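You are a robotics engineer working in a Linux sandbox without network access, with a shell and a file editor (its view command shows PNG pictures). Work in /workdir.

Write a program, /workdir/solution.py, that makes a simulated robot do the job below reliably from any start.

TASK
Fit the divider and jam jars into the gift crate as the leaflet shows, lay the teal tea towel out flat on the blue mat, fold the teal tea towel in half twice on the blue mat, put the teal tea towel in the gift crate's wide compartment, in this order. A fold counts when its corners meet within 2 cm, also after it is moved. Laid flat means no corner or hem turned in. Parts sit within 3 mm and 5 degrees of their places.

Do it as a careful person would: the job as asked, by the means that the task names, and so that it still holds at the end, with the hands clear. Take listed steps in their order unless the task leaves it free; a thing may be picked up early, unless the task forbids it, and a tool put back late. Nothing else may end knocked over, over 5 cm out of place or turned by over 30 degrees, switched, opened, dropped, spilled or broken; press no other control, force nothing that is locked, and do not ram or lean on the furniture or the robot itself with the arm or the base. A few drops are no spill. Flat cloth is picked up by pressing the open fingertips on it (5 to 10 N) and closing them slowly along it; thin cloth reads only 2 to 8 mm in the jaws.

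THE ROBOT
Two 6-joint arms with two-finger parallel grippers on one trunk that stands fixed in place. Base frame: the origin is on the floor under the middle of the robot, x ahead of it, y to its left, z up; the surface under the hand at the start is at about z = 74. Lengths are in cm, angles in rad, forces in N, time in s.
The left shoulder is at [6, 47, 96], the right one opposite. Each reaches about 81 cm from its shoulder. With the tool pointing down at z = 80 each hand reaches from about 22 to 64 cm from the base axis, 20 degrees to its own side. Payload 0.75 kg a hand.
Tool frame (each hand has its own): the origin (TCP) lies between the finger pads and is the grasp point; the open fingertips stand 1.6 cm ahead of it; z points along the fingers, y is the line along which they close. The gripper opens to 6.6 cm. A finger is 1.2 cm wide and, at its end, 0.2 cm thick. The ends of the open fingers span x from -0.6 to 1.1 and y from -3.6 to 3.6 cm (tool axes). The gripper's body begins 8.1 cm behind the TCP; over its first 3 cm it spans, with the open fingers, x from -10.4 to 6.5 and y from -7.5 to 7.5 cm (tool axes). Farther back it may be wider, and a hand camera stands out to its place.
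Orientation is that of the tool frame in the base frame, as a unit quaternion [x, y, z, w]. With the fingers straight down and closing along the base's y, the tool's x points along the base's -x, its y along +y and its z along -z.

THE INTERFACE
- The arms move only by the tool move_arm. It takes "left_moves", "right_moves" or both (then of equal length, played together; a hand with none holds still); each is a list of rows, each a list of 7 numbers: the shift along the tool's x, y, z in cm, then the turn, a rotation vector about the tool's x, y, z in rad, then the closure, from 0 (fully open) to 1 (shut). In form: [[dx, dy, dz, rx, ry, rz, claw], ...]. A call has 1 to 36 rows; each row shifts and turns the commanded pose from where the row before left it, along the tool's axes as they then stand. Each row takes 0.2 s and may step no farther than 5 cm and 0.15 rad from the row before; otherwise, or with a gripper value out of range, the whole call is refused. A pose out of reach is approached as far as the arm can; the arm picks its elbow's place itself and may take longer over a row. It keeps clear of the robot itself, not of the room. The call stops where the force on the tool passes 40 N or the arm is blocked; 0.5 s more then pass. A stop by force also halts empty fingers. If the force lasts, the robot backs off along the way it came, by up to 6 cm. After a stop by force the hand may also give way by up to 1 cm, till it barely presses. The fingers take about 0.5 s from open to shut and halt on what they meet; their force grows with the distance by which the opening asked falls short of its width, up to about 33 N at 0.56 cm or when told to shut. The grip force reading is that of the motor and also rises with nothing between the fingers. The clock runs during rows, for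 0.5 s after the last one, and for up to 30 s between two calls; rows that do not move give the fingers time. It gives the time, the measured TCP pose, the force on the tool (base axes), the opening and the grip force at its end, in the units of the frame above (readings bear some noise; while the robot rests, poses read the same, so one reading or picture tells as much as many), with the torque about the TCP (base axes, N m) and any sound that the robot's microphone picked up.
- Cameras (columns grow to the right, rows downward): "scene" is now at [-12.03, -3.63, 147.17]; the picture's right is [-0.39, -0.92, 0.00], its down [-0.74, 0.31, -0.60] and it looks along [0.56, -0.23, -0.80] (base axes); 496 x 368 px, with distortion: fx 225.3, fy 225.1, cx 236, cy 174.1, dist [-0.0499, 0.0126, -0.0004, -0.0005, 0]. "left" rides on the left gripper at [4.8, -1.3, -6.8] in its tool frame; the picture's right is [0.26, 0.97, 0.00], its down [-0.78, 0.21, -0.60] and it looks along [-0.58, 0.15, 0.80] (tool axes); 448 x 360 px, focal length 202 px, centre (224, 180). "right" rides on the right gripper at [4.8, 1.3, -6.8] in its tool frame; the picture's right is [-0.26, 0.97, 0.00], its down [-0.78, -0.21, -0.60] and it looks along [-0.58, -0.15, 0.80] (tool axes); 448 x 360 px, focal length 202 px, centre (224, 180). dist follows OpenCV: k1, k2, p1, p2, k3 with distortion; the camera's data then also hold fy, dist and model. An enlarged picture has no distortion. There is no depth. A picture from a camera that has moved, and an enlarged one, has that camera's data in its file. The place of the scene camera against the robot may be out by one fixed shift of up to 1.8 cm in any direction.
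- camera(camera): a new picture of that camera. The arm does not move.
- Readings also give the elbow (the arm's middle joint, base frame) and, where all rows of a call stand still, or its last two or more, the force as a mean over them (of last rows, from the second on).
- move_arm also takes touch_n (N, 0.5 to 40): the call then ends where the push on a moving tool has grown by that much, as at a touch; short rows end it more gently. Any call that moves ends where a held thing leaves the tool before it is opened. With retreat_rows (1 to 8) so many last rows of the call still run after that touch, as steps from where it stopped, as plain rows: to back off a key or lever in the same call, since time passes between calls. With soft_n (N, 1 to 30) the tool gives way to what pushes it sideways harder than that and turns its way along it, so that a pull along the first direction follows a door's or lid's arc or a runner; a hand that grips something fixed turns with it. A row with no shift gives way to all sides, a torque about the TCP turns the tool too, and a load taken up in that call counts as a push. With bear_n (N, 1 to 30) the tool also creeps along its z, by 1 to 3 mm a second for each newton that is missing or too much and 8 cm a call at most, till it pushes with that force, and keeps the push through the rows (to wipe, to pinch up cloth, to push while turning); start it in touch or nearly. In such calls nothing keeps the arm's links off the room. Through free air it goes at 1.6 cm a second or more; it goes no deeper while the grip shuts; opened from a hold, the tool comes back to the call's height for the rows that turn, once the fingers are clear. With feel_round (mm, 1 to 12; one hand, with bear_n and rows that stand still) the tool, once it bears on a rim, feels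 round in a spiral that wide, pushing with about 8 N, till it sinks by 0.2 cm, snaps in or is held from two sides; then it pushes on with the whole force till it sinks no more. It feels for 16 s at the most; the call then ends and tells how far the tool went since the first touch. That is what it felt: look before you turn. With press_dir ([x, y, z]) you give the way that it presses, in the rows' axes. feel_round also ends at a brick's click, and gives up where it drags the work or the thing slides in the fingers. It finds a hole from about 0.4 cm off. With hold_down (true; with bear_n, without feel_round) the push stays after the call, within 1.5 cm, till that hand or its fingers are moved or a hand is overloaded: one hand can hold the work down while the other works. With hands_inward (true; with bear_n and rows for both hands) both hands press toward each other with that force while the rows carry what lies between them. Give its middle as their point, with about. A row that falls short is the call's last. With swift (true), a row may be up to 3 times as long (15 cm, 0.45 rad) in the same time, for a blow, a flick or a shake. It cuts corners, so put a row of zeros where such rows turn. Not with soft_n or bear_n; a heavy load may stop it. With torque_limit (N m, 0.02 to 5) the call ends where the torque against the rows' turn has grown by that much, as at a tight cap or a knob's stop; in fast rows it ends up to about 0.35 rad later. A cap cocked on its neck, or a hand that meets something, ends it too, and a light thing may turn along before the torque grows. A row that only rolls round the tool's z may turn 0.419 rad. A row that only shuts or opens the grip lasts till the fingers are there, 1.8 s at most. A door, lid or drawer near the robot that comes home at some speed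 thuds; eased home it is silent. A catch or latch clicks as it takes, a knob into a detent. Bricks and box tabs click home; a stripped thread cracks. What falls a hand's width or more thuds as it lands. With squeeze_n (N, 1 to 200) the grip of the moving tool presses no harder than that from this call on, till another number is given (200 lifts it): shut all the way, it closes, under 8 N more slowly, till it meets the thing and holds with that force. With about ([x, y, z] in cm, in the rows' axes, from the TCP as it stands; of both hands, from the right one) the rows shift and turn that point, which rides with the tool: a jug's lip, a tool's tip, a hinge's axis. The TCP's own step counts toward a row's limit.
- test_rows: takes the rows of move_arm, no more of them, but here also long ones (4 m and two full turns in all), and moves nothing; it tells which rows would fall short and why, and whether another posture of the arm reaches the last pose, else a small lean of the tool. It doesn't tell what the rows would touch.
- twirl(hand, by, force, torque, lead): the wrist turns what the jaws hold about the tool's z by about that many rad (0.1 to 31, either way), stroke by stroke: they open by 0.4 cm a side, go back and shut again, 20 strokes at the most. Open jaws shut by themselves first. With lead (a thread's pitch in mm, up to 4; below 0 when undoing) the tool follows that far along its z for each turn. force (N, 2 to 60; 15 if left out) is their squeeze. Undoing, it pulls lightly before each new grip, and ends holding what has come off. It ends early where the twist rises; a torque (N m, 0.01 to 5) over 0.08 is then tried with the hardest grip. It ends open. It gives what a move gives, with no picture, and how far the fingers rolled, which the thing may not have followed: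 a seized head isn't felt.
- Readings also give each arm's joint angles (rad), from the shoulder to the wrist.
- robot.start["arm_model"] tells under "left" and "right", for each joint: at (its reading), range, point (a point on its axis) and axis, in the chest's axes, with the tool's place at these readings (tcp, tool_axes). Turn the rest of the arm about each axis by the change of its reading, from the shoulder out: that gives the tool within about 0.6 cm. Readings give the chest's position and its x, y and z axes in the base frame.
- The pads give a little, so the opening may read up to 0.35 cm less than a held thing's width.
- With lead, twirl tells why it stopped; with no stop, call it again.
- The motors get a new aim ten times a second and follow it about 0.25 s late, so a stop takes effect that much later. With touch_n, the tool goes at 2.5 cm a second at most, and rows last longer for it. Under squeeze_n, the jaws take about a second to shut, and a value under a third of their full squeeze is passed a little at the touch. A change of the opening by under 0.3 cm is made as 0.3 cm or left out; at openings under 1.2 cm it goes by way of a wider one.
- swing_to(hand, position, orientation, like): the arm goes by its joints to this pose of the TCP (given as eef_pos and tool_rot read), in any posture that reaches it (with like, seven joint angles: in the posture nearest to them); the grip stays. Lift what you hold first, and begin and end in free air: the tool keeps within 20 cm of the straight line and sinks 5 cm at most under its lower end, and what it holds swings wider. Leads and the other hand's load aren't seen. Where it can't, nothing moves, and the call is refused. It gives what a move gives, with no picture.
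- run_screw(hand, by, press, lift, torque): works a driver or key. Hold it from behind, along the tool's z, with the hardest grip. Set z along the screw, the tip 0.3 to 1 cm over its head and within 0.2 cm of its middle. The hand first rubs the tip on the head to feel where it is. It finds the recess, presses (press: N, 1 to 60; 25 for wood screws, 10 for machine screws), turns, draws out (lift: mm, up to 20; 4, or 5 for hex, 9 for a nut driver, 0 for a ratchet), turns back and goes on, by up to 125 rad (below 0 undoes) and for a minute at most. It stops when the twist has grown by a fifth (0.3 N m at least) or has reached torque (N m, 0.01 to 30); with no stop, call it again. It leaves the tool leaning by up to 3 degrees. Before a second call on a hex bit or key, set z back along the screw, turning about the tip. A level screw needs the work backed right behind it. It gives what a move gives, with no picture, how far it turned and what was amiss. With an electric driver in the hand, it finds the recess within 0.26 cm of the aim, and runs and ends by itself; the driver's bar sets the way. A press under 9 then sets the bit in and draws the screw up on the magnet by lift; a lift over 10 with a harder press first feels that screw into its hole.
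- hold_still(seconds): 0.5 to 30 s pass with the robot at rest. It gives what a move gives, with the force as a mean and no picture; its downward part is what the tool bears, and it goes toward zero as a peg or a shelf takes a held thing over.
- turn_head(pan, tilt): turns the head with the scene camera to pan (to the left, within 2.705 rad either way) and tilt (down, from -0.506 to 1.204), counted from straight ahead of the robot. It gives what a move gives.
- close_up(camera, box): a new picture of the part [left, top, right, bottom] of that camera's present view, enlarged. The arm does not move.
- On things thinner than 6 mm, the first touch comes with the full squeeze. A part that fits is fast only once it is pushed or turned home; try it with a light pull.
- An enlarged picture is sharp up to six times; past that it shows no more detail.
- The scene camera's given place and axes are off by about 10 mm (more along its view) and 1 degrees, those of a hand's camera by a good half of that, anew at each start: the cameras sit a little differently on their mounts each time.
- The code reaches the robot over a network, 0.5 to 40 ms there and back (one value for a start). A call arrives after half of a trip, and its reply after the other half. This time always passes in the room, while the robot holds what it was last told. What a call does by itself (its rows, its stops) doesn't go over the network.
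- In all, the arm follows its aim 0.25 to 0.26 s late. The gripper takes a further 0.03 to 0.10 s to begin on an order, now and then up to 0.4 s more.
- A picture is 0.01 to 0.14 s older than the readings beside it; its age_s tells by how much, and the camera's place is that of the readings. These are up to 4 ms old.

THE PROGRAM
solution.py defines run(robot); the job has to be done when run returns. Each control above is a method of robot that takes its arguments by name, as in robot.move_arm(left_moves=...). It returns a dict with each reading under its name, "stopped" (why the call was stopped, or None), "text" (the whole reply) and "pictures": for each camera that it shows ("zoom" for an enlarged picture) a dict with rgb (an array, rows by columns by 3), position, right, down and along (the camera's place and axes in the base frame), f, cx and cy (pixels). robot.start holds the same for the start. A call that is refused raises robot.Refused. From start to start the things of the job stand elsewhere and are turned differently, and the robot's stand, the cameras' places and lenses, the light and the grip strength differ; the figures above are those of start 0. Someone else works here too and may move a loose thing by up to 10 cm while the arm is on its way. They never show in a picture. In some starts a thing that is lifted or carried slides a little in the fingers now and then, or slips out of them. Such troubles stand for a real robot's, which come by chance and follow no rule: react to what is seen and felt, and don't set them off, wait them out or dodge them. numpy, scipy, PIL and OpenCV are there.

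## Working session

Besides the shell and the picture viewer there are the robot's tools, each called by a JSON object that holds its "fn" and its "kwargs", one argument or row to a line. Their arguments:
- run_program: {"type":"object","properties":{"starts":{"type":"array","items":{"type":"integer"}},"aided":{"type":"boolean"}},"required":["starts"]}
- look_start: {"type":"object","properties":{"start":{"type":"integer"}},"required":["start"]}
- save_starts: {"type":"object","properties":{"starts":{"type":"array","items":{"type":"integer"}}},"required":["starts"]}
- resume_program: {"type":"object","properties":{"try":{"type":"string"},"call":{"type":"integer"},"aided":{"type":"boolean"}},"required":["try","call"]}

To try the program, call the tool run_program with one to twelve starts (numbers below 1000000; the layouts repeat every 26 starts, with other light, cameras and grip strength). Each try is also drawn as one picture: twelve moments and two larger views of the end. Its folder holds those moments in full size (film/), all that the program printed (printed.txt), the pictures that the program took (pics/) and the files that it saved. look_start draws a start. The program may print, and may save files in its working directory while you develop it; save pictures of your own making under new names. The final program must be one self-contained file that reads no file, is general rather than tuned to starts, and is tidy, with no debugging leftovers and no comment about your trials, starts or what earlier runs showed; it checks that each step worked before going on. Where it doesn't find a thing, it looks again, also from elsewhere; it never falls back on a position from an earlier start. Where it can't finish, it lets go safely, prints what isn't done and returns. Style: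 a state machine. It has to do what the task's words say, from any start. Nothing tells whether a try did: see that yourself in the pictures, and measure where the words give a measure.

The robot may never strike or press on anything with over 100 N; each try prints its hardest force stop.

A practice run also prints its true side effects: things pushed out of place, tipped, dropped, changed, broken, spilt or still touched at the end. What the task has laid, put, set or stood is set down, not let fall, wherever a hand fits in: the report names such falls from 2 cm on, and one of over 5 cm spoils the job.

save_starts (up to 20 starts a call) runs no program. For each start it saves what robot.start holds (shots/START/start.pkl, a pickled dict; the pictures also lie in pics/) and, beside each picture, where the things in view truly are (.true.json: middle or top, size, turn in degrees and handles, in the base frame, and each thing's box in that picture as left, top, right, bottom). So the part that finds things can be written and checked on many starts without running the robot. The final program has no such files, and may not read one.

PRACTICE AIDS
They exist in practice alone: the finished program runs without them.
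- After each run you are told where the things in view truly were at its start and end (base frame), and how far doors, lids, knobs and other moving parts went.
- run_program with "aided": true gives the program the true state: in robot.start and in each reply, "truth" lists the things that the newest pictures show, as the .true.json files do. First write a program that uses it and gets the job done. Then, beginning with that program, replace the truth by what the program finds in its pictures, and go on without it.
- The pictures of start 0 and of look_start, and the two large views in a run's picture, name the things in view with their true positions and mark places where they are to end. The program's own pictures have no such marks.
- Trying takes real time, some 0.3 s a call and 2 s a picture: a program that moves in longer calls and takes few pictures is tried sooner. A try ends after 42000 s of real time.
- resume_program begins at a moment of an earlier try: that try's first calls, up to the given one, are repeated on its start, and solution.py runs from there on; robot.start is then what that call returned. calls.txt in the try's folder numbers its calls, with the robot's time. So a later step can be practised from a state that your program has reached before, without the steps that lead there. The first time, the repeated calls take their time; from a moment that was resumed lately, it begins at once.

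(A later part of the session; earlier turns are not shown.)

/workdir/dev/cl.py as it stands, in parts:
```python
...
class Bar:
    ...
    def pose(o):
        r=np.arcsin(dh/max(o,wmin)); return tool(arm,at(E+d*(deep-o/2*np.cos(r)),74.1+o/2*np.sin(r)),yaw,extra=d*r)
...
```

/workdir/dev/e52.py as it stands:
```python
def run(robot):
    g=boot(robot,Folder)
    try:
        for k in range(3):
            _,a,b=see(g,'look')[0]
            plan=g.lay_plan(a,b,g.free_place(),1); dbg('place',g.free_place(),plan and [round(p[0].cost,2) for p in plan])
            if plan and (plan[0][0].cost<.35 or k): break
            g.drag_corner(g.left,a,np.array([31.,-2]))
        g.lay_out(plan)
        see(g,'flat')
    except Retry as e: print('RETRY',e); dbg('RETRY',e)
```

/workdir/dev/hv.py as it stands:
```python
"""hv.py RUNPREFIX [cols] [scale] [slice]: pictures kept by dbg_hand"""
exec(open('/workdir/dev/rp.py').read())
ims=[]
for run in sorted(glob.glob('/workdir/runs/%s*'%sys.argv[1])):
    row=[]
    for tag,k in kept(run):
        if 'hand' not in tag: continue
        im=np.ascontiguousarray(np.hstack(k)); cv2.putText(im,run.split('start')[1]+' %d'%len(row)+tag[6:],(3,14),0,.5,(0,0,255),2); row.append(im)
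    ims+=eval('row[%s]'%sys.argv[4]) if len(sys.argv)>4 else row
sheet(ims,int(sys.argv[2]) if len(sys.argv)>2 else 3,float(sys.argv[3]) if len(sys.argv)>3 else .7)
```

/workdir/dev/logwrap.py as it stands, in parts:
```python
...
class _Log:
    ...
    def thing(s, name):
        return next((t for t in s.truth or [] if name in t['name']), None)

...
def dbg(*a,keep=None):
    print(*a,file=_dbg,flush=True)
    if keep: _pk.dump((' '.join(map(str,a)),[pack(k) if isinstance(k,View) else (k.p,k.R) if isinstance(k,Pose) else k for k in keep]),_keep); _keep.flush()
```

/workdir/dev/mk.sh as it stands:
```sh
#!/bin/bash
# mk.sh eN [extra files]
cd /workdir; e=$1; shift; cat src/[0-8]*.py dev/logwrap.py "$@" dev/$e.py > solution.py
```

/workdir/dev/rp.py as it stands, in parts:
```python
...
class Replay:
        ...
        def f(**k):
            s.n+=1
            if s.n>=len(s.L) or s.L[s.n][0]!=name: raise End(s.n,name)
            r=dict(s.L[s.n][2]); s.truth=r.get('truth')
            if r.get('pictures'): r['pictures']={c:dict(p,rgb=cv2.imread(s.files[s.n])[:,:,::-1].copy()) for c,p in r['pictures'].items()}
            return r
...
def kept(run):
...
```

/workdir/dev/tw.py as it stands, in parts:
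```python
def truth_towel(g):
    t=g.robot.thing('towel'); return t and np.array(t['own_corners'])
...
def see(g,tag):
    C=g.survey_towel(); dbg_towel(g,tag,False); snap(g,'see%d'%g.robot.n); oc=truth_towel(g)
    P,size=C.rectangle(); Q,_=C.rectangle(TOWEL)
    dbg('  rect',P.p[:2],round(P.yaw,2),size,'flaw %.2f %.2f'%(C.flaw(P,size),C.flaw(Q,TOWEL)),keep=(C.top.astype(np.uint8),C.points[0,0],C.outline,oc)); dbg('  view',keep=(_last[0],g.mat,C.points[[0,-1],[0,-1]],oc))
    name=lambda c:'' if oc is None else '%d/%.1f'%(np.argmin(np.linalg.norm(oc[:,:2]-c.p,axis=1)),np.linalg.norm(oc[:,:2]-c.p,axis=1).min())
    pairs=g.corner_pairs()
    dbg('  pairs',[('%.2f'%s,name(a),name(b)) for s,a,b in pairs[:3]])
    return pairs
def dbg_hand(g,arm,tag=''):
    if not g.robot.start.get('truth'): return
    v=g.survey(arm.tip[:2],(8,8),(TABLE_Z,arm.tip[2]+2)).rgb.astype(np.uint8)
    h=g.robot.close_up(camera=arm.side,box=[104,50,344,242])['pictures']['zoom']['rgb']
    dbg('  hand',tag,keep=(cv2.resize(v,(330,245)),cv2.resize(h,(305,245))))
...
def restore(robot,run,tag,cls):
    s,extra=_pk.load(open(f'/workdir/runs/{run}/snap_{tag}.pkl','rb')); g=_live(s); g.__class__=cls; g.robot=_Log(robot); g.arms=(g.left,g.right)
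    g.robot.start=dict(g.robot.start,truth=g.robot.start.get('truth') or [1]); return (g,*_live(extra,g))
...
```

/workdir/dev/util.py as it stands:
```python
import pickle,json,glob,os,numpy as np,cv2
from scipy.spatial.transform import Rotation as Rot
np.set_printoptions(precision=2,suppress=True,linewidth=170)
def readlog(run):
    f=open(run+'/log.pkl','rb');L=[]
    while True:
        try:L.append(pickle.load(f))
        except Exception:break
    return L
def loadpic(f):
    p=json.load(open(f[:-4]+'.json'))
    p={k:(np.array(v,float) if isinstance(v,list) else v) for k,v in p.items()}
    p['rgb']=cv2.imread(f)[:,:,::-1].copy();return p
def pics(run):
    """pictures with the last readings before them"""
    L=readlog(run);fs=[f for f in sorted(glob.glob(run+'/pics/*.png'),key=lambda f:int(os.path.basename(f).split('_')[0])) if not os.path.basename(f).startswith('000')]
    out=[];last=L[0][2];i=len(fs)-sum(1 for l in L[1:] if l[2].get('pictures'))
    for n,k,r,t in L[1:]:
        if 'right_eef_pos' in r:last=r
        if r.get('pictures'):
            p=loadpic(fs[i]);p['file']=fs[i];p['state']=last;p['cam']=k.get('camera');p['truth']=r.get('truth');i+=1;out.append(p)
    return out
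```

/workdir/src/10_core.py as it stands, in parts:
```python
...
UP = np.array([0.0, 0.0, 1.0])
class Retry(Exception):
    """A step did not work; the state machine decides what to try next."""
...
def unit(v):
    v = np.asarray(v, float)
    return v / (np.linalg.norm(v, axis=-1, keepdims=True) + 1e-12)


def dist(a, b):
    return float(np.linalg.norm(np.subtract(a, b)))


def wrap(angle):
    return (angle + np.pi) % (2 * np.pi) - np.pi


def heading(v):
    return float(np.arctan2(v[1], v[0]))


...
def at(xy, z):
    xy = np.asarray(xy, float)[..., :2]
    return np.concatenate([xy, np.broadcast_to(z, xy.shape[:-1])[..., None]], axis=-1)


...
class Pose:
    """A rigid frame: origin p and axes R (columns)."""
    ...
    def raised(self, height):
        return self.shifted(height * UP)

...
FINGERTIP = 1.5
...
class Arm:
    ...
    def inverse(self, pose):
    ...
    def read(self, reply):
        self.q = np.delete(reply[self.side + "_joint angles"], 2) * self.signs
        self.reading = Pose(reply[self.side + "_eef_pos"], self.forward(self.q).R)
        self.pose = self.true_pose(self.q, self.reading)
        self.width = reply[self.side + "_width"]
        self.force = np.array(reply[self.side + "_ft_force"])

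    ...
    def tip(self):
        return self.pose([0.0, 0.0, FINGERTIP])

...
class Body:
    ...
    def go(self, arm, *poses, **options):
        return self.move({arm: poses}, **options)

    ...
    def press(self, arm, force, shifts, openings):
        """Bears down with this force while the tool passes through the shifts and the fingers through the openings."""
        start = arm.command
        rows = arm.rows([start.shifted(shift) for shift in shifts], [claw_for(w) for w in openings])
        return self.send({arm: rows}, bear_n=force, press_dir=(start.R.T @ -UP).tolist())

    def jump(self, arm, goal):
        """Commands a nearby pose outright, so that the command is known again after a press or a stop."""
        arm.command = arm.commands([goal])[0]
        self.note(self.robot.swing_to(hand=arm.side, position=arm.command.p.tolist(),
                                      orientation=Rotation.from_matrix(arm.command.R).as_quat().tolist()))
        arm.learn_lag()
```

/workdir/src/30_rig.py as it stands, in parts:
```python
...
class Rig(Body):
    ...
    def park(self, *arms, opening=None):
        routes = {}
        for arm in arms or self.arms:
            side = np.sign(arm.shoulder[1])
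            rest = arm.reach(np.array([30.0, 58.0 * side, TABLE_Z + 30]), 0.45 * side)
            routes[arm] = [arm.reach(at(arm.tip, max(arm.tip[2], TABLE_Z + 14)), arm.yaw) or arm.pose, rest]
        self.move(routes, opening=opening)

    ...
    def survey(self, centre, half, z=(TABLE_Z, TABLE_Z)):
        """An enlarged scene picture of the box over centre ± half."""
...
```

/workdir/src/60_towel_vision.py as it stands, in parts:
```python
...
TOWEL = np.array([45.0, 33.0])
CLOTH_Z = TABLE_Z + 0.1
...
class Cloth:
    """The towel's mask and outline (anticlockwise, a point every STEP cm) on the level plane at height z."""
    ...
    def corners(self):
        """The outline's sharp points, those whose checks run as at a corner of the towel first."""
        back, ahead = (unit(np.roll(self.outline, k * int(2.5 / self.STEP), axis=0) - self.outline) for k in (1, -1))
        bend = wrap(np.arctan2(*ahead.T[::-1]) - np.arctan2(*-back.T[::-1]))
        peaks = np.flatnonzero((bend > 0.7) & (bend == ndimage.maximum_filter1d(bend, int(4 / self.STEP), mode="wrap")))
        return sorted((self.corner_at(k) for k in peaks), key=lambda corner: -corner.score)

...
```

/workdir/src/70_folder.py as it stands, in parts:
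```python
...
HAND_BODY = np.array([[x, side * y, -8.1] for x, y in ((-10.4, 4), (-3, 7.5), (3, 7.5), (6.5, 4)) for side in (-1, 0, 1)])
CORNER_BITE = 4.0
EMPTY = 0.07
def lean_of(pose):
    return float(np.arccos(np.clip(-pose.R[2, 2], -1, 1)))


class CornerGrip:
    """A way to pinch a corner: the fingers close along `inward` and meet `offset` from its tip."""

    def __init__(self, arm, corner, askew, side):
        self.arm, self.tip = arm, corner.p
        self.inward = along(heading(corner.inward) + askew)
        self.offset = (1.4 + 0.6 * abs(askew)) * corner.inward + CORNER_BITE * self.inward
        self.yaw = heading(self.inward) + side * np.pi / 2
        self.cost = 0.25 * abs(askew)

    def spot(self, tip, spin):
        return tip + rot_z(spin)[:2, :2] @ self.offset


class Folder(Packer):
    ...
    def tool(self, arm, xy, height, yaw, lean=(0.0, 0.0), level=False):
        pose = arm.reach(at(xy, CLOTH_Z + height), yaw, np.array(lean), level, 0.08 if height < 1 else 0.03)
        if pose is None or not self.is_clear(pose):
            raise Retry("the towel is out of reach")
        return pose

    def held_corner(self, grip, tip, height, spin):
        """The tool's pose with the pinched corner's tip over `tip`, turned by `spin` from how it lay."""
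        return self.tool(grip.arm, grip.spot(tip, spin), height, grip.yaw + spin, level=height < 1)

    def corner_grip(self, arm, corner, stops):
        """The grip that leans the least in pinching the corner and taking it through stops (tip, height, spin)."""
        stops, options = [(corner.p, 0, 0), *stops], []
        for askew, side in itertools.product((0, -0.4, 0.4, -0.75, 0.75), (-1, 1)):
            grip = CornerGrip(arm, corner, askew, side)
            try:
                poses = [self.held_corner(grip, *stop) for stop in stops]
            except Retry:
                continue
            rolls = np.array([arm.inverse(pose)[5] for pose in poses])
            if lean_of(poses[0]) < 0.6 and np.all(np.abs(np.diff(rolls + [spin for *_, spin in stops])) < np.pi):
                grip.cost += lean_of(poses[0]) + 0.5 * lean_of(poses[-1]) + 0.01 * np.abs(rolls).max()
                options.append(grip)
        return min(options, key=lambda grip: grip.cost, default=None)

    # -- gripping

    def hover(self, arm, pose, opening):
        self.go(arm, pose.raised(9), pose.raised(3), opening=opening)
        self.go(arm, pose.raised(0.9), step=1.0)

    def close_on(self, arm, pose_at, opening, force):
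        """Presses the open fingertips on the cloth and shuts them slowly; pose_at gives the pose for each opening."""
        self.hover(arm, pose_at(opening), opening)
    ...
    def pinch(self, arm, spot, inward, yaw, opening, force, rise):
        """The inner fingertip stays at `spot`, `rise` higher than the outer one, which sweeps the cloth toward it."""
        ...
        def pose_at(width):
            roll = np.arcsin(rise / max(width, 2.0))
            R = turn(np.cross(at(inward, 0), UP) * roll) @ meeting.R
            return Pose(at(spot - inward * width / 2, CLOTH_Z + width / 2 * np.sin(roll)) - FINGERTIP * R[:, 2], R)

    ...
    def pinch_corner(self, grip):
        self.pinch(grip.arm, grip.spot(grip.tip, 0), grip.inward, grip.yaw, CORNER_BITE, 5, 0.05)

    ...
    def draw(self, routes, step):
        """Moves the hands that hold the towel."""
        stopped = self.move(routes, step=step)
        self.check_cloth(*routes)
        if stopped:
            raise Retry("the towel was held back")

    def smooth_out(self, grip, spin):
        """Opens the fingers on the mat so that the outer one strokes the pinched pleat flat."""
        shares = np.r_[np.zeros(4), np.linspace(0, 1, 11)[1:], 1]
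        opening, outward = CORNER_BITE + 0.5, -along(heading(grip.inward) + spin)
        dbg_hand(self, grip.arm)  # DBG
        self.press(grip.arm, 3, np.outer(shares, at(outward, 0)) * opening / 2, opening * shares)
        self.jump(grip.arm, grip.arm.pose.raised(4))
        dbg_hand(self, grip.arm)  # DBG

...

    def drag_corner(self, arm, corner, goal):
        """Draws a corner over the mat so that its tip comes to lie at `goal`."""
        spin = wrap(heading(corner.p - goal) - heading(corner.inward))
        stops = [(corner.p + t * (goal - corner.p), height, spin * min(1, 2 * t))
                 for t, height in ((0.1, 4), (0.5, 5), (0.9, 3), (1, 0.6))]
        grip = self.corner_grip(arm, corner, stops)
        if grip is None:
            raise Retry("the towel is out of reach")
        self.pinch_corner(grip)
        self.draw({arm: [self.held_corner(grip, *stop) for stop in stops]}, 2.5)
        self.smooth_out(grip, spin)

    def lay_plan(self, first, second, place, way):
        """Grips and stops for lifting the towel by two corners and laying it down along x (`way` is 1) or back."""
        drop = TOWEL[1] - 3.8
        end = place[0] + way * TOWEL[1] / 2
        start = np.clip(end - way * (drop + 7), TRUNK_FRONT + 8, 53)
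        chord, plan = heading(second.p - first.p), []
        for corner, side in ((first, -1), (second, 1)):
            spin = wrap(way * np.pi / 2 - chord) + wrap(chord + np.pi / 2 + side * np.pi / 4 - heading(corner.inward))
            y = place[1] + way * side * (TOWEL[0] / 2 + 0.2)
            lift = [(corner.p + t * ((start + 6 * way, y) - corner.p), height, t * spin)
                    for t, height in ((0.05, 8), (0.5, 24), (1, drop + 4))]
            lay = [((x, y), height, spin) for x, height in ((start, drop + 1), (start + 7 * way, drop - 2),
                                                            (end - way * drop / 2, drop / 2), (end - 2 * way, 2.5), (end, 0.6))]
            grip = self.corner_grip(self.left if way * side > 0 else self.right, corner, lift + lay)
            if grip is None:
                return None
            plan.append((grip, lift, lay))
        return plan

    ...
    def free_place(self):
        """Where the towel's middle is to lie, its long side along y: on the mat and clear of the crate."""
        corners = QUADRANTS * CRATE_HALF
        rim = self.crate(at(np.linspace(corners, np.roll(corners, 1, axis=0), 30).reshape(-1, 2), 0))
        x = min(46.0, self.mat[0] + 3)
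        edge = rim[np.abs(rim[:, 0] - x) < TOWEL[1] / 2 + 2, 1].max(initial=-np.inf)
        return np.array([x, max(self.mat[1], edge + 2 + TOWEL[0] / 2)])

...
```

View /workdir/tmp/m.png

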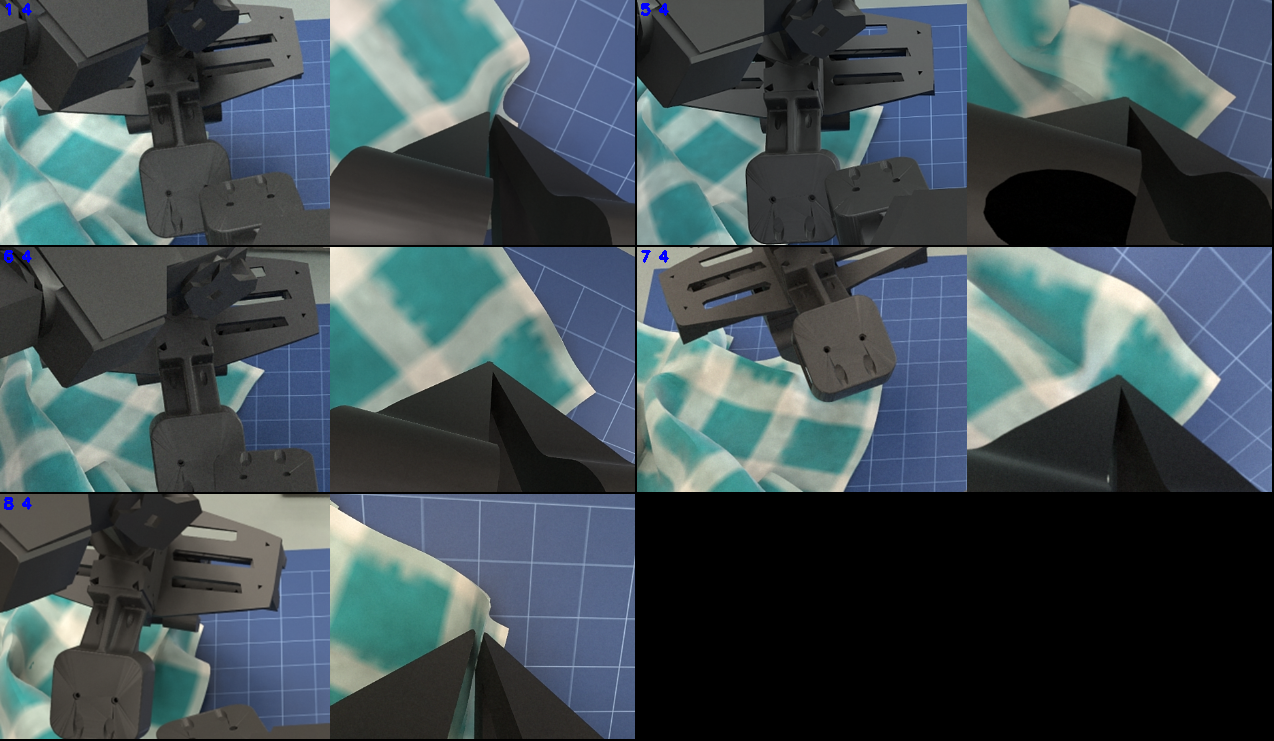

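```bash
cd /workdir && grep SNAP runs/095_start3/dbg.txt; cat > dev/e53.py <<'E'
def bite(g,arm,k,kind,inset,w,dh,force=5,lat=1.5,wo=None,fo=4):
    g.survey((45,0),(25,35)); c=truth_towel(g)[:,:2]; p=c[k]
    e=sorted([c[(k+1)%4]-p,c[(k-1)%4]-p],key=lambda v:-np.linalg.norm(v)); lo,sh=unit(e[0]),unit(e[1])
    d,side={'diag':(unit(lo+sh),np.zeros(2)),'long':(lo,sh*lat),'short':(sh,lo*lat)}[kind]
    spot=p+side+d*(inset+w); opts=[]
    for s in (-1,1):
        try: P=g.tool(arm,spot,0,heading(d)+s*np.pi/2,level=True); opts.append((lean_of(P)+.01*abs(arm.inverse(P)[5]),heading(d)+s*np.pi/2))
        except Retry: pass
    if not opts: dbg('R unreachable',k,kind); return
    yaw=min(opts)[1]
    try: g.pinch(arm,spot,d,yaw,w,force,dh)
    except Retry: pass
    w1=arm.width
    g.go(arm,g.tool(arm,spot,4,yaw,level=True),step=1.5); w2=arm.width
    g.go(arm,g.tool(arm,spot,.6,yaw,level=True),step=1.)
    wo=wo or min(6.6,w+1.5); sh_=np.r_[np.zeros(4),np.linspace(0,1,13)[1:],1]
    g.press(arm,fo,np.outer(sh_,at(-d,0))*wo/2,wo*sh_); g.jump(arm,arm.pose.raised(4)); dbg_hand(g,arm,'%d %s %.1f %.1f'%(k,kind,inset,w))
    g.go(arm,arm.pose.raised(6)); c1=truth_towel(g)
    dbg('R',k,kind,inset,w,dh,'width',w1,w2,'lean %.2f'%min(opts)[0],'moved',(c1[k,:2]-p)@lo,(c1[k,:2]-p)@sh,g.robot.thing('towel')['lies_open'])
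def run(robot):
    g,=restore(robot,'095_start3','see96',Folder)
    for v in [('diag',1.4,5.5,.05),('diag',.7,5,.05),('long',1,5,.05),('short',1,5,.05),('diag',1.4,4,.05),('diag',-1,5,.35),('short',-2,5,.35),('long',-2,5,.35)]:
        for arm,k in((g.left,0),(g.left,1),(g.right,2)):
            bite(g,arm,k,*v)
            if k: g.park(arm)
        see(g,'after')
E
sed -i 's/see96/'$(ls runs/095_start3 | grep snap_see | tail -1 | sed 's/snap_//;s/.pkl//')'/' dev/e53.py; grep restore dev/e53.py; bash dev/mk.sh e53 dev/tw.py; tail -2 runs/095_start3/calls.txt | cut -c1-100
```

```text
SNAP see48 call 48
SNAP see64 call 64
SNAP hang call 78
SNAP see96 call 96
    g,=restore(robot,'095_start3','see96',Folder)
95 151.3 s close_up
96 151.4 s close_up
```

{"fn": "resume_program", "kwargs": {
  "try": "095_start3",
  "call": 96,
  "aided": true
}}

```text
start 3: the program ran to its end; ended at 600 s after 325 calls; force stops 0; side effects: none; picture: runs/096_start3/film.png
truly, at the start (base frame, cm): crate divider middle [41.2, -50.1, 77.0], turned 91.0 degrees; strawberry jam jar middle [36.6, -38.4, 78.0], turned 91.0 degrees; quince jam jar middle [32.4, -44.9, 78.0], turned 91.0 degrees; gooseberry jam jar middle [45.6, -38.2, 78.0], turned 91.0 degrees; rhubarb jam jar middle [50.0, -44.7, 78.0], turned 91.0 degrees; blackberry jam jar middle [41.2, -44.8, 78.0], turned 91.0 degrees; teal tea towel middle [44.6, 17.2, 75.5], its own corners [[54.7, 1.9, 74.1], [65.5, 15.2, 74.1], [25.1, 16.7, 74.1], [33.4, 6.8, 74.1]], 37% lying open; blue mat top [45.0, -7.0, 74.0], turned -90.0 degrees; gift crate middle [41.2, -47.6, 76.1], turned 91.0 degrees; jam gift leaflet middle [75.8, -32.7, 87.3], turned -92.0 degrees
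truly, at the end (base frame, cm): crate divider middle [41.2, -50.1, 77.0], turned 91.0 degrees; strawberry jam jar middle [36.6, -38.4, 78.0], turned 91.0 degrees; quince jam jar middle [32.4, -44.9, 78.0], turned 91.0 degrees; gooseberry jam jar middle [45.6, -38.2, 78.0], turned 91.0 degrees; rhubarb jam jar middle [50.0, -44.7, 78.0], turned 91.0 degrees; blackberry jam jar middle [41.2, -44.8, 78.0], turned 91.0 degrees; teal tea towel middle [41.1, -3.1, 74.1], its own corners [[58.9, 17.9, 74.1], [29.4, 19.4, 74.9], [22.6, -24.0, 74.1], [55.7, -27.1, 74.2]], 99% lying open; blue mat top [45.0, -7.0, 74.0], turned -90.0 degrees; gift crate's wide compartment top [41.1, -44.0, 74.6], turned 91.0 degrees; gift crate middle [41.2, -47.6, 76.1], turned 91.0 degrees
```

```bash
cd /workdir; grep -e '^R' runs/096_start3/dbg.txt | sed -E 's/(\.[0-9]{2})[0-9]+/\1/g'; python3 dev/hv.py 096_start3 6 .42 ::2
```

```text
R 0 diag 1.4 5.5 0.05 width 0.22 0.22 lean 0.36 moved 0.90 0.67 0.97
R 1 diag 1.4 5.5 0.05 width 0.0 0.0 lean 0.02 moved -0.74 -0.95 0.99
R 2 diag 1.4 5.5 0.05 width 0.23 0.23 lean 0.02 moved -0.22 -0.38 0.99
R 0 diag 0.7 5 0.05 width 0.23 0.23 lean 0.38 moved 0.86 -1.15 0.97
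R 1 diag 0.7 5 0.05 width 0.2 0.22 lean 0.02 moved -1.01 -1.12 1.0
R 2 diag 0.7 5 0.05 width 0.23 0.23 lean 0.02 moved -1.28 -1.11 0.99
R 0 long 1 5 0.05 width 0.23 0.23 lean 0.67 moved -0.49 0.03 0.99
R 1 long 1 5 0.05 width 0.23 0.23 lean 0.01 moved -1.42 0.20 1.0
R 2 long 1 5 0.05 width 0.23 0.23 lean 0.01 moved -1.74 -0.31 1.0
R 0 short 1 5 0.05 width 5.02 0.0 lean 0.45 moved 0.43 -0.64 1.0
R 1 short 1 5 0.05 width 0.25 0.25 lean 0.01 moved -0.18 -0.12 1.0
R 2 short 1 5 0.05 width 0.23 0.23 lean 0.01 moved 0.22 -1.53 1.0
R 0 diag 1.4 4 0.05 width 0.0 0.0 lean 0.42 moved -2.27 -3.76 1.0
R 1 diag 1.4 4 0.05 width 0.25 0.25 lean 0.01 moved -0.46 -0.69 1.0
R 2 diag 1.4 4 0.05 width 0.0 0.0 lean 0.01 moved -2.37 -2.23 1.0
R 0 diag -1 5 0.35 width 2.11 0.16 lean 0.47 moved 0.88 0.85 1.0
R 1 diag -1 5 0.35 width 0.27 0.27 lean 0.01 moved 1.47 1.74 0.99
R unreachable 2 diag
R unreachable 0 short
R 1 short -2 5 0.35 width 0.23 0.23 lean 0.01 moved -0.56 -6.25 1.0
R unreachable 2 short
R 0 long -2 5 0.35 width 0.09 0.09 lean 0.31 moved 2.49 2.22 0.98
R 1 long -2 5 0.35 width 0.2 0.18 lean 0.01 moved 0.53 1.49 0.99
R unreachable 2 long
```

View /workdir/tmp/m.png

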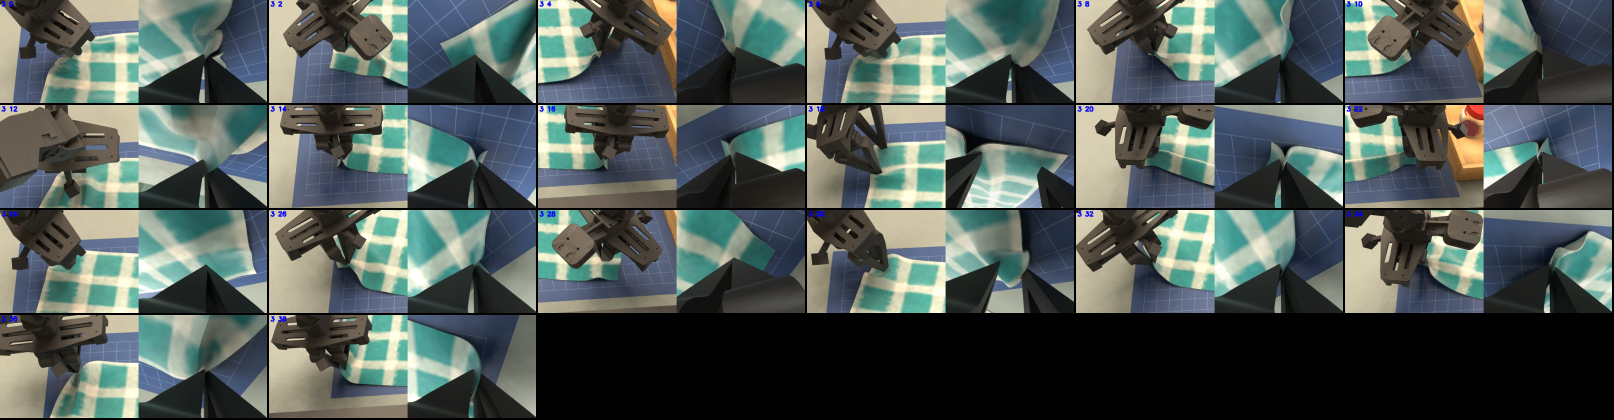

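```bash
cd /workdir && python3 - <<'E'
p='src/70_folder.py'; s=open(p).read()
a=s.index('class CornerGrip:'); b=s.index('    def spot(self')
s=s[:a]+'''class CornerGrip:
    """A way to pinch a corner: the fingers close along one of its edges and meet `offset` from its tip."""

    def __init__(self, arm, corner, edge, side):
        self.arm, self.tip, self.inward = arm, corner.p, corner.sides[edge]
        self.offset = 1.7 * corner.sides[1 - edge] + (1.0 + CORNER_BITE) * self.inward
        self.yaw = heading(self.inward) + side * np.pi / 2

'''+s[b:]
s=s.replace("CORNER_BITE = 4.0","CORNER_BITE = 4.5")
a=s.index('    def corner_grip('); b=s.index('    # -- gripping')
s=s[:a]+'''    def corner_grip(self, arm, corner, edge, stops):
        """The grip that leans the least in pinching the corner and taking it through stops (tip, height, spin)."""
        stops, options = [(corner.p, 0, 0), *stops], []
        for side in (-1, 1):
            grip = CornerGrip(arm, corner, edge, side)
            try:
                poses = [self.held_corner(grip, *stop) for stop in stops]
            except Retry:
                continue
            rolls = np.array([arm.inverse(pose)[5] for pose in poses])
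            if lean_of(poses[0]) < 0.6 and np.all(np.abs(np.diff(rolls + [spin for *_, spin in stops])) < np.pi):
                grip.cost = lean_of(poses[0]) + 0.5 * lean_of(poses[-1]) + 0.01 * np.abs(rolls).max()
                options.append(grip)
        return min(options, key=lambda grip: grip.cost, default=None)

'''+s[b:]
s=s.replace("opening, outward = CORNER_BITE + 0.5,","opening, outward = CORNER_BITE + 1.5,").replace("np.linspace(0, 1, 11)[1:], 1]","np.linspace(0, 1, 13)[1:], 1]").replace("self.press(grip.arm, 3,","self.press(grip.arm, 4,")
s=s.replace("""        spin = wrap(heading(corner.p - goal) - heading(corner.inward))
""","""        edge = int(np.argmax(corner.sides @ (corner.p - goal)))
        spin = wrap(heading(corner.p - goal) - heading(corner.sides[edge]))
""").replace("grip = self.corner_grip(arm, corner, stops)","grip = self.corner_grip(arm, corner, edge, stops)")
s=s.replace("drop = TOWEL[1] - 3.8","drop = TOWEL[1] - 1.0 - CORNER_BITE").replace("TRUNK_FRONT + 8, 53)","TRUNK_FRONT + 9, 53)")
s=s.replace("""        for corner, side in ((first, -1), (second, 1)):
            spin = wrap(way * np.pi / 2 - chord) + wrap(chord + np.pi / 2 + side * np.pi / 4 - heading(corner.inward))
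""","""        for corner, side, edge in ((first, -1, 0), (second, 1, 1)):
            spin = wrap(way * np.pi / 2 - chord) + wrap(chord + np.pi / 2 - heading(corner.sides[edge]))
""").replace("self.right, corner, lift + lay)","self.right, corner, edge, lift + lay)")
s=s.replace("x = min(46.0, self.mat[0] + 3)","x = min(44.0, self.mat[0] + 3)").replace("max(self.mat[1], edge + 2 + TOWEL[0] / 2)","max(self.mat[1], min(self.mat[1] + 2.5, -2), edge + 2 + TOWEL[0] / 2)")
open(p,'w').write(s)
E
cat > tmp/v3.py <<'E'
exec(open('/workdir/dev/rp.py').read()); import pickle as _pk; _Log=lambda r:r
exec(open('/workdir/dev/tw.py').read().split('def variant')[0])
class Z: start={}
for run in sorted(glob.glob('/workdir/runs/%s_*'%sys.argv[1])):
    vs=[k for t,k in kept(run) if 'view' in t]; tags=sorted([int(f.split('snap_see')[1][:-4]) for f in glob.glob(run+'/snap_see*')])
    for (v,mat,box,oc),t in list(zip(vs,tags))[:2]:
        g,=restore(Z(),os.path.basename(run),'see%d'%t,Folder); g.cloth=Cloth(v,mat,box.mean(0),(box[1]-box[0])/2)
        cs=g.cloth.corners(); a,b=[min(cs,key=lambda c:dist(c.p,oc[k,:2])) for k in (3,0)]
        out=[]
        for arm,c,e in((g.right,a,0),(g.left,a,0),(g.left,b,1)):
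            gr=g.corner_grip(arm,c,e,[]); out.append(gr and round(gr.cost/1.5,2))
        plan=g.lay_plan(a,b,g.free_place(),1)
        print(run[-7:],t,a.p,b.p,np.array([heading(a.sides[0]),heading(a.sides[1]),heading(b.sides[0]),heading(b.sides[1])]),*out,'|',g.free_place(),plan and np.array([p[0].cost for p in plan]))
E
python3 tmp/v3.py 095
```

```text
_start1 48 [32.11 10.05] [54.28  6.28] [2.73 0.95 2.43 0.7 ] None 0.01 0.34 | [44.   -4.42] None
_start1 64 [30.21 -2.09] [56.07  5.39] [2.19 0.54 2.59 0.84] 0.04 0.01 0.38 | [44.   -4.42] [0.05 0.52]
start10 48 [29.3  17.55] [47.24  5.08] [2.4  0.71 2.   0.35] None None 0.26 | [44. -2.] None
start10 64 [30.66 -2.58] [48.06  4.02] [2.29 0.76 2.11 0.47] 0.02 0.01 0.28 | [44. -2.] [0.04 0.39]
_start3 48 [33.6   7.05] [54.61  2.21] [2.83 1.07 2.36 0.64] 0.32 0.01 0.44 | [44.   -4.43] [0.33 0.59]
_start3 64 [30.09 -2.11] [54.77  2.08] [2.11 0.44 2.4  0.64] 0.06 0.01 0.44 | [44.   -4.43] [0.07 0.59]
_start4 48 [35.65 12.43] [56.73  7.47] [2.83 1.06 2.37 0.65] 0.48 0.01 0.42 | [44.   -4.57] [0.49 0.59]
_start4 64 [30.68 -1.67] [60.3   5.82] [2.03 0.39 2.7  0.91] 0.08 0.01 0.48 | [44.   -4.57] [0.09 0.65]
_start5 48 [31.66 14.07] [51.81  6.31] [2.68 0.93 2.23 0.54] None 0.01 0.34 | [44.   -4.52] None
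_start5 64 [30.89 -2.26] [54.38  4.63] [2.24 0.59 2.44 0.76] 0.04 0.01 0.38 | [44.   -4.52] [0.05 0.56]
_start6 48 [34.83 11.09] [56.12  5.81] [2.83 1.03 2.36 0.63] 0.44 0.01 0.42 | [44.   -3.46] [0.45 0.55]
_start6 64 [30.54 -1.92] [58.69  4.35] [2.06 0.4  2.6  0.86] 0.08 0.01 0.44 | [44.   -3.46] [0.09 0.57]
_start7 48 [29.02 16.49] [51.65 13.35] [2.67 0.9  2.48 0.75] None None 0.06 | [44.    3.15] None
_start7 64 [31.25 -2.12] [56.08 11.91] [2.46 0.82 2.86 1.09] 0.0 0.01 0.16 | [44.    3.15] [0.12 0.19]
_start8 48 [35.25  6.73] [56.99  4.63] [2.98 1.2  2.53 0.76] 0.3 0.0 0.44 | [44.   -3.88] [0.31 0.59]
_start8 64 [30.28 -2.26] [58.39  4.01] [1.95 0.3  2.66 0.87] 0.11 0.01 0.46 | [44.   -3.88] [0.11 0.61]
```

```bash
cd /workdir && python3 - <<'E'
p='src/70_folder.py'; s=open(p).read()
s=s.replace("""            raise Retry("the towel is out of reach")
        return pose
""","""            raise Retry("the towel is out of reach")
        return pose.raised(-lowest_edge(pose) * pose.R[2, 0])
""")
s=s.replace("""class CornerGrip:""","""def lowest_edge(pose):
    \"\"\"Where along the tool's x the fingertips bear on the mat.\"\"\"
    return float(np.interp(pose.R[2, 0], [-0.06, 0.06], [1.1, -0.6]))


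class CornerGrip:""")
s=s.replace("return Pose(at(spot - inward * width / 2, CLOTH_Z + width / 2 * np.sin(roll)) - FINGERTIP * R[:, 2], R)","return Pose(meeting(FINGERTIP * UP) + at(-inward, np.sin(roll)) * width / 2 - FINGERTIP * R[:, 2], R)")
s=s.replace("""            try:
                poses = [self.held""","""            try:
                first = self.held_corner(grip, *stops[0])
                grip.offset = grip.offset - 0.6 * lowest_edge(first) * first.R[:2, 0]
                poses = [self.held""")
a=s.index('    def drag_corner('); b=s.index('    def lay_plan')
s=s[:a]+'''    def drag_corner(self, arm, corner, goal):
        """Draws a corner over the mat so that its tip comes to lie at `goal`."""
        for edge in np.argsort(corner.sides @ (goal - corner.p)):
            spin = wrap(heading(corner.p - goal) - heading(corner.sides.sum(axis=0)))
            stops = [(corner.p + t * (goal - corner.p), height, spin * min(1, 2 * t))
                     for t, height in ((0.1, 4), (0.5, 5), (0.9, 3), (1, 0.6))]
            grip = self.corner_grip(arm, corner, edge, stops)
            if grip:
                self.pinch_corner(grip)
                self.draw({arm: [self.held_corner(grip, *stop) for stop in stops]}, 2.5)
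                return self.smooth_out(grip, spin)
        raise Retry("the towel is out of reach")

'''+s[b:]
open(p,'w').write(s)
p='dev/e52.py'; s=open(p).read()
s=s.replace("""            _,a,b=see(g,'look')[0]
            plan=g.lay_plan(a,b,g.free_place(),1);""","""            pairs=see(g,'look'); _,a,b=min(pairs[:3],key=lambda p:dist(p[1].p,(31,-2))>3) if k else pairs[0]
            plan=g.lay_plan(a,b,g.free_place(),1);""")
open(p,'w').write(s)
E
python3 tmp/v3.py 095 | cut -c1-12,60-; bash dev/mk.sh e52 dev/tw.py
```

```text
_start1 48 [] None 0.01 0.36 | [44.   -4.42] None
_start1 64 [] 0.06 0.01 0.38 | [44.   -4.42] [0.07 0.51]
start10 48 [] None None 0.28 | [44. -2.] None
start10 64 [] 0.04 0.01 0.3 | [44. -2.] [0.06 0.4 ]
_start3 48 [] 0.34 0.01 0.46 | [44.   -4.43] [0.35 0.6 ]
_start3 64 [] 0.08 0.01 0.46 | [44.   -4.43] [0.09 0.6 ]
_start4 48 [] 0.52 0.01 0.42 | [44.   -4.57] [0.53 0.58]
_start4 64 [] 0.1 0.01 0.52 | [44.   -4.57] [0.11 0.68]
_start5 48 [] None 0.01 0.36 | [44.   -4.52] None
_start5 64 [] 0.06 0.01 0.4 | [44.   -4.52] [0.07 0.57]
_start6 48 [] 0.46 0.01 0.44 | [44.   -3.46] [0.48 0.56]
_start6 64 [] 0.1 0.01 0.48 | [44.   -3.46] [0.12 0.6 ]
_start7 48 [] None None 0.08 | [44.    3.15] None
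_start7 64 [] 0.0 0.01 0.2 | [44.    3.15] [0.12 0.23]
_start8 48 [] 0.34 0.0 0.44 | [44.   -3.88] [0.35 0.58]
_start8 64 [] 0.13 0.01 0.48 | [44.   -3.88] [0.13 0.62]
```

{"fn": "run_program", "kwargs": {
  "starts": [4,5,6,7,8,10],
  "aided": true
}}

```text
start 4: the program ran to its end; ended at 151 s after 96 calls; force stops 0; side effects: none; picture: runs/097_start4/film.png
truly, at the start (base frame, cm): crate divider middle [43.0, -48.0, 77.0], turned -90.0 degrees; strawberry jam jar middle [47.5, -59.8, 78.0], turned -90.0 degrees; quince jam jar middle [51.8, -53.3, 78.0], turned -90.0 degrees; gooseberry jam jar middle [38.5, -59.8, 78.0], turned -90.0 degrees; rhubarb jam jar middle [34.2, -53.3, 78.0], turned -90.0 degrees; blackberry jam jar middle [43.0, -53.3, 78.0], turned -90.0 degrees; teal tea towel middle [46.3, 22.7, 75.5], its own corners [[56.2, 7.4, 74.1], [67.2, 20.7, 74.1], [26.8, 22.4, 74.1], [35.0, 12.3, 74.1]], 37% lying open; blue mat top [45.0, -7.0, 74.0], turned -90.0 degrees; gift crate's wide compartment top [43.0, -54.1, 74.6], turned -90.0 degrees; gift crate middle [43.0, -50.5, 76.1], turned -90.0 degrees
truly, at the end (base frame, cm): crate divider middle [43.0, -48.0, 77.0], turned -90.0 degrees; strawberry jam jar middle [47.5, -59.8, 78.0], turned -90.0 degrees; quince jam jar middle [51.8, -53.3, 78.0], turned -90.0 degrees; gooseberry jam jar middle [38.5, -59.8, 78.0], turned -90.0 degrees; rhubarb jam jar middle [34.2, -53.3, 78.0], turned -90.0 degrees; blackberry jam jar middle [43.0, -53.3, 78.0], turned -90.0 degrees; teal tea towel middle [43.4, -4.9, 74.2], its own corners [[61.2, 17.0, 74.1], [27.6, 18.1, 74.1], [27.4, -27.2, 74.1], [59.0, -24.5, 74.8]], 91% lying open; blue mat top [45.0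, -7.0, 74.0], turned -90.0 degrees; gift crate's wide compartment top [43.0, -54.1, 74.6], turned -90.0 degrees; gift crate middle [43.0, -50.5, 76.1], turned -90.0 degrees

start 5: the program ran to its end; ended at 151 s after 96 calls; force stops 0; side effects: none; picture: runs/097_start5/film.png
truly, at the start (base frame, cm): crate divider middle [48.3, -49.6, 77.0], turned -99.0 degrees; strawberry jam jar middle [50.9, -62.0, 78.0], turned -99.0 degrees; quince jam jar middle [56.1, -56.3, 78.0], turned -99.0 degrees; gooseberry jam jar middle [42.0, -60.6, 78.0], turned -99.0 degrees; rhubarb jam jar middle [38.8, -53.5, 78.0], turned -99.0 degrees; blackberry jam jar middle [47.5, -54.9, 78.0], turned -99.0 degrees; teal tea towel middle [44.6, 22.6, 75.5], its own corners [[52.3, 6.1, 74.1], [65.0, 17.6, 74.1], [25.3, 25.0, 74.1], [32.0, 13.9, 74.1]], 37% lying open; blue mat top [45.0, -7.0, 74.0], turned -90.0 degrees; gift crate's wide compartment top [47.3, -55.6, 74.6], turned -99.0 degrees; gift crate middle [47.9, -52.1, 76.1], turned -99.0 degrees
truly, at the end (base frame, cm): crate divider middle [48.3, -49.6, 77.0], turned -99.0 degrees; strawberry jam jar middle [50.9, -62.0, 78.0], turned -99.0 degrees; quince jam jar middle [56.1, -56.3, 78.0], turned -99.0 degrees; gooseberry jam jar middle [42.0, -60.6, 78.0], turned -99.0 degrees; rhubarb jam jar middle [38.8, -53.5, 78.0], turned -99.0 degrees; blackberry jam jar middle [47.5, -54.9, 78.0], turned -99.0 degrees; teal tea towel middle [46.0, -5.2, 74.2], its own corners [[62.3, 17.5, 74.1], [29.2, 16.9, 74.1], [31.2, -28.4, 74.1], [60.6, -26.8, 74.1]], 93% lying open; blue mat top [45.0, -7.0, 74.0], turned -90.0 degrees; gift crate's wide compartment top [47.3, -55.6, 74.6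], turned -99.0 degrees; gift crate middle [47.9, -52.1, 76.1], turned -99.0 degrees

start 6: the program crashed; ended at 150 s after 94 calls; force stops 0; side effects: none; picture: runs/097_start6/film.png
truly, at the start (base frame, cm): crate divider middle [43.1, -50.1, 77.0], turned 58.0 degrees; strawberry jam jar middle [45.6, -37.7, 78.0], turned 58.0 degrees; quince jam jar middle [38.5, -40.9, 78.0], turned 58.0 degrees; gooseberry jam jar middle [53.2, -42.6, 78.0], turned 58.0 degrees; rhubarb jam jar middle [53.3, -50.4, 78.0], turned 58.0 degrees; blackberry jam jar middle [45.9, -45.6, 78.0], turned 58.0 degrees; teal tea towel middle [46.9, 21.2, 75.5], its own corners [[56.6, 5.7, 74.1], [67.7, 18.8, 74.1], [27.4, 21.1, 74.1], [35.4, 11.0, 74.1]], 37% lying open; blue mat top [45.0, -7.0, 74.0], turned -90.0 degrees; gift crate's wide compartment top [46.3, -45.0, 74.6], turned 58.0 degrees; gift crate middle [44.4, -48.0, 76.1], turned 58.0 degrees
truly, at the end (base frame, cm): crate divider middle [43.1, -50.1, 77.0], turned 58.0 degrees; strawberry jam jar middle [45.6, -37.7, 78.0], turned 58.0 degrees; quince jam jar middle [38.5, -40.9, 78.0], turned 58.0 degrees; gooseberry jam jar middle [53.2, -42.6, 78.0], turned 58.0 degrees; rhubarb jam jar middle [53.3, -50.4, 78.0], turned 58.0 degrees; blackberry jam jar middle [45.9, -45.6, 78.0], turned 58.0 degrees; teal tea towel middle [36.8, 7.5, 75.6], its own corners [[37.0, 0.2, 74.3], [34.1, 1.8, 74.3], [27.8, 25.6, 74.1], [29.7, -1.6, 74.1]], 34% lying open; blue mat top [45.0, -7.0, 74.0], turned -90.0 degrees; gift crate's wide compartment top [46.3, -45.0, 74.6], turned 58.0 degrees; gift crate middle [44.4, -48.0, 76.1], turned 58.0 degrees; jam gift leaflet middle [79.8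, -8.6, 87.3], turned -94.0 degrees
Traceback (most recent call last):
  File "solution.py", line 1427, in run
    g.lay_out(plan)
    ~~~~~~~~~^^^^^^
  File "solution.py", line 1321, in lay_out
    for grip, _, _ in plan:
                      ^^^^
TypeError: 'NoneType' object is not iterable

start 7: the program ran to its end; ended at 109 s after 70 calls; force stops 0; side effects: none; picture: runs/097_start7/film.png
truly, at the start (base frame, cm): crate divider middle [53.8, -39.8, 77.0], turned -86.0 degrees; strawberry jam jar middle [59.1, -51.3, 78.0], turned -86.0 degrees; quince jam jar middle [63.0, -44.5, 78.0], turned -86.0 degrees; gooseberry jam jar middle [50.2, -51.9, 78.0], turned -86.0 degrees; rhubarb jam jar middle [45.4, -45.7, 78.0], turned -86.0 degrees; blackberry jam jar middle [54.2, -45.1, 78.0], turned -86.0 degrees; teal tea towel middle [40.3, 27.7, 75.4], its own corners [[51.6, 13.1, 74.1], [61.3, 27.3, 74.1], [20.9, 25.6, 74.1], [29.0, 16.1, 74.1]], 37% lying open; blue mat top [45.0, 3.0, 74.0], turned -90.0 degrees; gift crate's wide compartment top [54.2, -45.9, 74.6], turned -86.0 degrees; gift crate middle [54.0, -42.3, 76.1], turned -86.0 degrees
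truly, at the end (base frame, cm): crate divider middle [53.8, -39.8, 77.0], turned -86.0 degrees; strawberry jam jar middle [59.1, -51.3, 78.0], turned -86.0 degrees; quince jam jar middle [63.0, -44.5, 78.0], turned -86.0 degrees; gooseberry jam jar middle [50.2, -51.9, 78.0], turned -86.0 degrees; rhubarb jam jar middle [45.4, -45.7, 78.0], turned -86.0 degrees; blackberry jam jar middle [54.2, -45.1, 78.0], turned -86.0 degrees; teal tea towel middle [40.6, 20.1, 74.8], its own corners [[57.5, 11.3, 74.1], [59.9, 28.2, 74.1], [16.5, 26.8, 74.1], [32.0, -1.4, 74.7]], 63% lying open; blue mat top [45.0, 3.0, 74.0], turned -90.0 degrees; gift crate's wide compartment top [54.2, -45.9, 74.6], turned -86.0 degrees; gift crate middle [54.0, -42.3, 76.1], turned -86.0 degrees
RETRY the towel is not in the fingers

start 8: the program ran to its end; ended at 97 s after 64 calls; force stops 0; side effects: none; picture: runs/097_start8/film.png
truly, at the start (base frame, cm): crate divider middle [49.7, -43.9, 77.0], turned -175.0 degrees; strawberry jam jar middle [38.3, -49.3, 78.0], turned -175.0 degrees; quince jam jar middle [45.1, -53.1, 78.0], turned -175.0 degrees; gooseberry jam jar middle [37.6, -40.4, 78.0], turned -175.0 degrees; rhubarb jam jar middle [43.7, -35.6, 78.0], turned -175.0 degrees; blackberry jam jar middle [44.4, -44.3, 78.0], turned -175.0 degrees; teal tea towel middle [45.0, 18.0, 75.5], its own corners [[56.9, 4.2, 74.1], [66.0, 18.7, 74.1], [25.8, 15.1, 74.1], [35.2, 6.3, 74.1]], 37% lying open; blue mat top [45.0, -7.0, 74.0], turned -90.0 degrees; gift crate middle [47.2, -44.1, 76.1], turned -175.0 degrees
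truly, at the end (base frame, cm): crate divider middle [49.7, -43.9, 77.0], turned -175.0 degrees; strawberry jam jar middle [38.3, -49.3, 78.0], turned -175.0 degrees; quince jam jar middle [45.1, -53.1, 78.0], turned -175.0 degrees; gooseberry jam jar middle [37.6, -40.4, 78.0], turned -175.0 degrees; rhubarb jam jar middle [43.7, -35.6, 78.0], turned -175.0 degrees; blackberry jam jar middle [44.4, -44.3, 78.0], turned -175.0 degrees; teal tea towel middle [45.6, 15.2, 75.1], its own corners [[58.2, 3.3, 74.1], [65.9, 18.8, 74.1], [25.7, 15.1, 74.1], [37.8, 0.5, 74.1]], 49% lying open; blue mat top [45.0, -7.0, 74.0], turned -90.0 degrees; gift crate's wide compartment top [43.6, -44.4, 74.6], turned -175.0 degrees; gift crate middle [47.2, -44.1, 76.1], turned -175.0 degrees
RETRY the towel is out of reach

start 10: the program ran to its end; ended at 150 s after 95 calls; force stops 0; side effects: none; picture: runs/097_start10/film.png
truly, at the start (base frame, cm): crate divider middle [47.2, -48.4, 77.0], turned 140.0 degrees; strawberry jam jar middle [35.3, -44.3, 78.0], turned 140.0 degrees; quince jam jar middle [37.5, -51.7, 78.0], turned 140.0 degrees; gooseberry jam jar middle [41.1, -37.4, 78.0], turned 140.0 degrees; rhubarb jam jar middle [48.8, -38.3, 78.0], turned 140.0 degrees; blackberry jam jar middle [43.2, -45.0, 78.0], turned 140.0 degrees; teal tea towel middle [44.0, 22.9, 75.5], its own corners [[47.5, 5.0, 74.1], [62.6, 13.2, 74.1], [25.8, 29.9, 74.1], [29.7, 17.5, 74.1]], 37% lying open; blue mat top [45.0, -7.0, 74.0], turned -90.0 degrees; gift crate's wide compartment top [42.6, -44.5, 74.6], turned 140.0 degrees; gift crate middle [45.3, -46.8, 76.1], turned 140.0 degrees
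truly, at the end (base frame, cm): crate divider middle [47.2, -48.4, 77.0], turned 140.0 degrees; strawberry jam jar middle [35.3, -44.3, 78.0], turned 140.0 degrees; quince jam jar middle [37.5, -51.7, 78.0], turned 140.0 degrees; gooseberry jam jar middle [41.1, -37.4, 78.0], turned 140.0 degrees; rhubarb jam jar middle [48.8, -38.3, 78.0], turned 140.0 degrees; blackberry jam jar middle [43.2, -45.0, 78.0], turned 140.0 degrees; teal tea towel middle [44.3, -1.8, 74.1], its own corners [[62.0, 20.4, 74.1], [28.7, 21.4, 74.1], [27.4, -23.8, 74.1], [60.4, -25.0, 74.1]], 100% lying open; blue mat top [45.0, -7.0, 74.0], turned -90.0 degrees; gift crate's wide compartment top [42.6, -44.5, 74.6], turned 140.0 degrees; gift crate middle [45.3, -46.8, 76.1], turned 140.0 degrees
```

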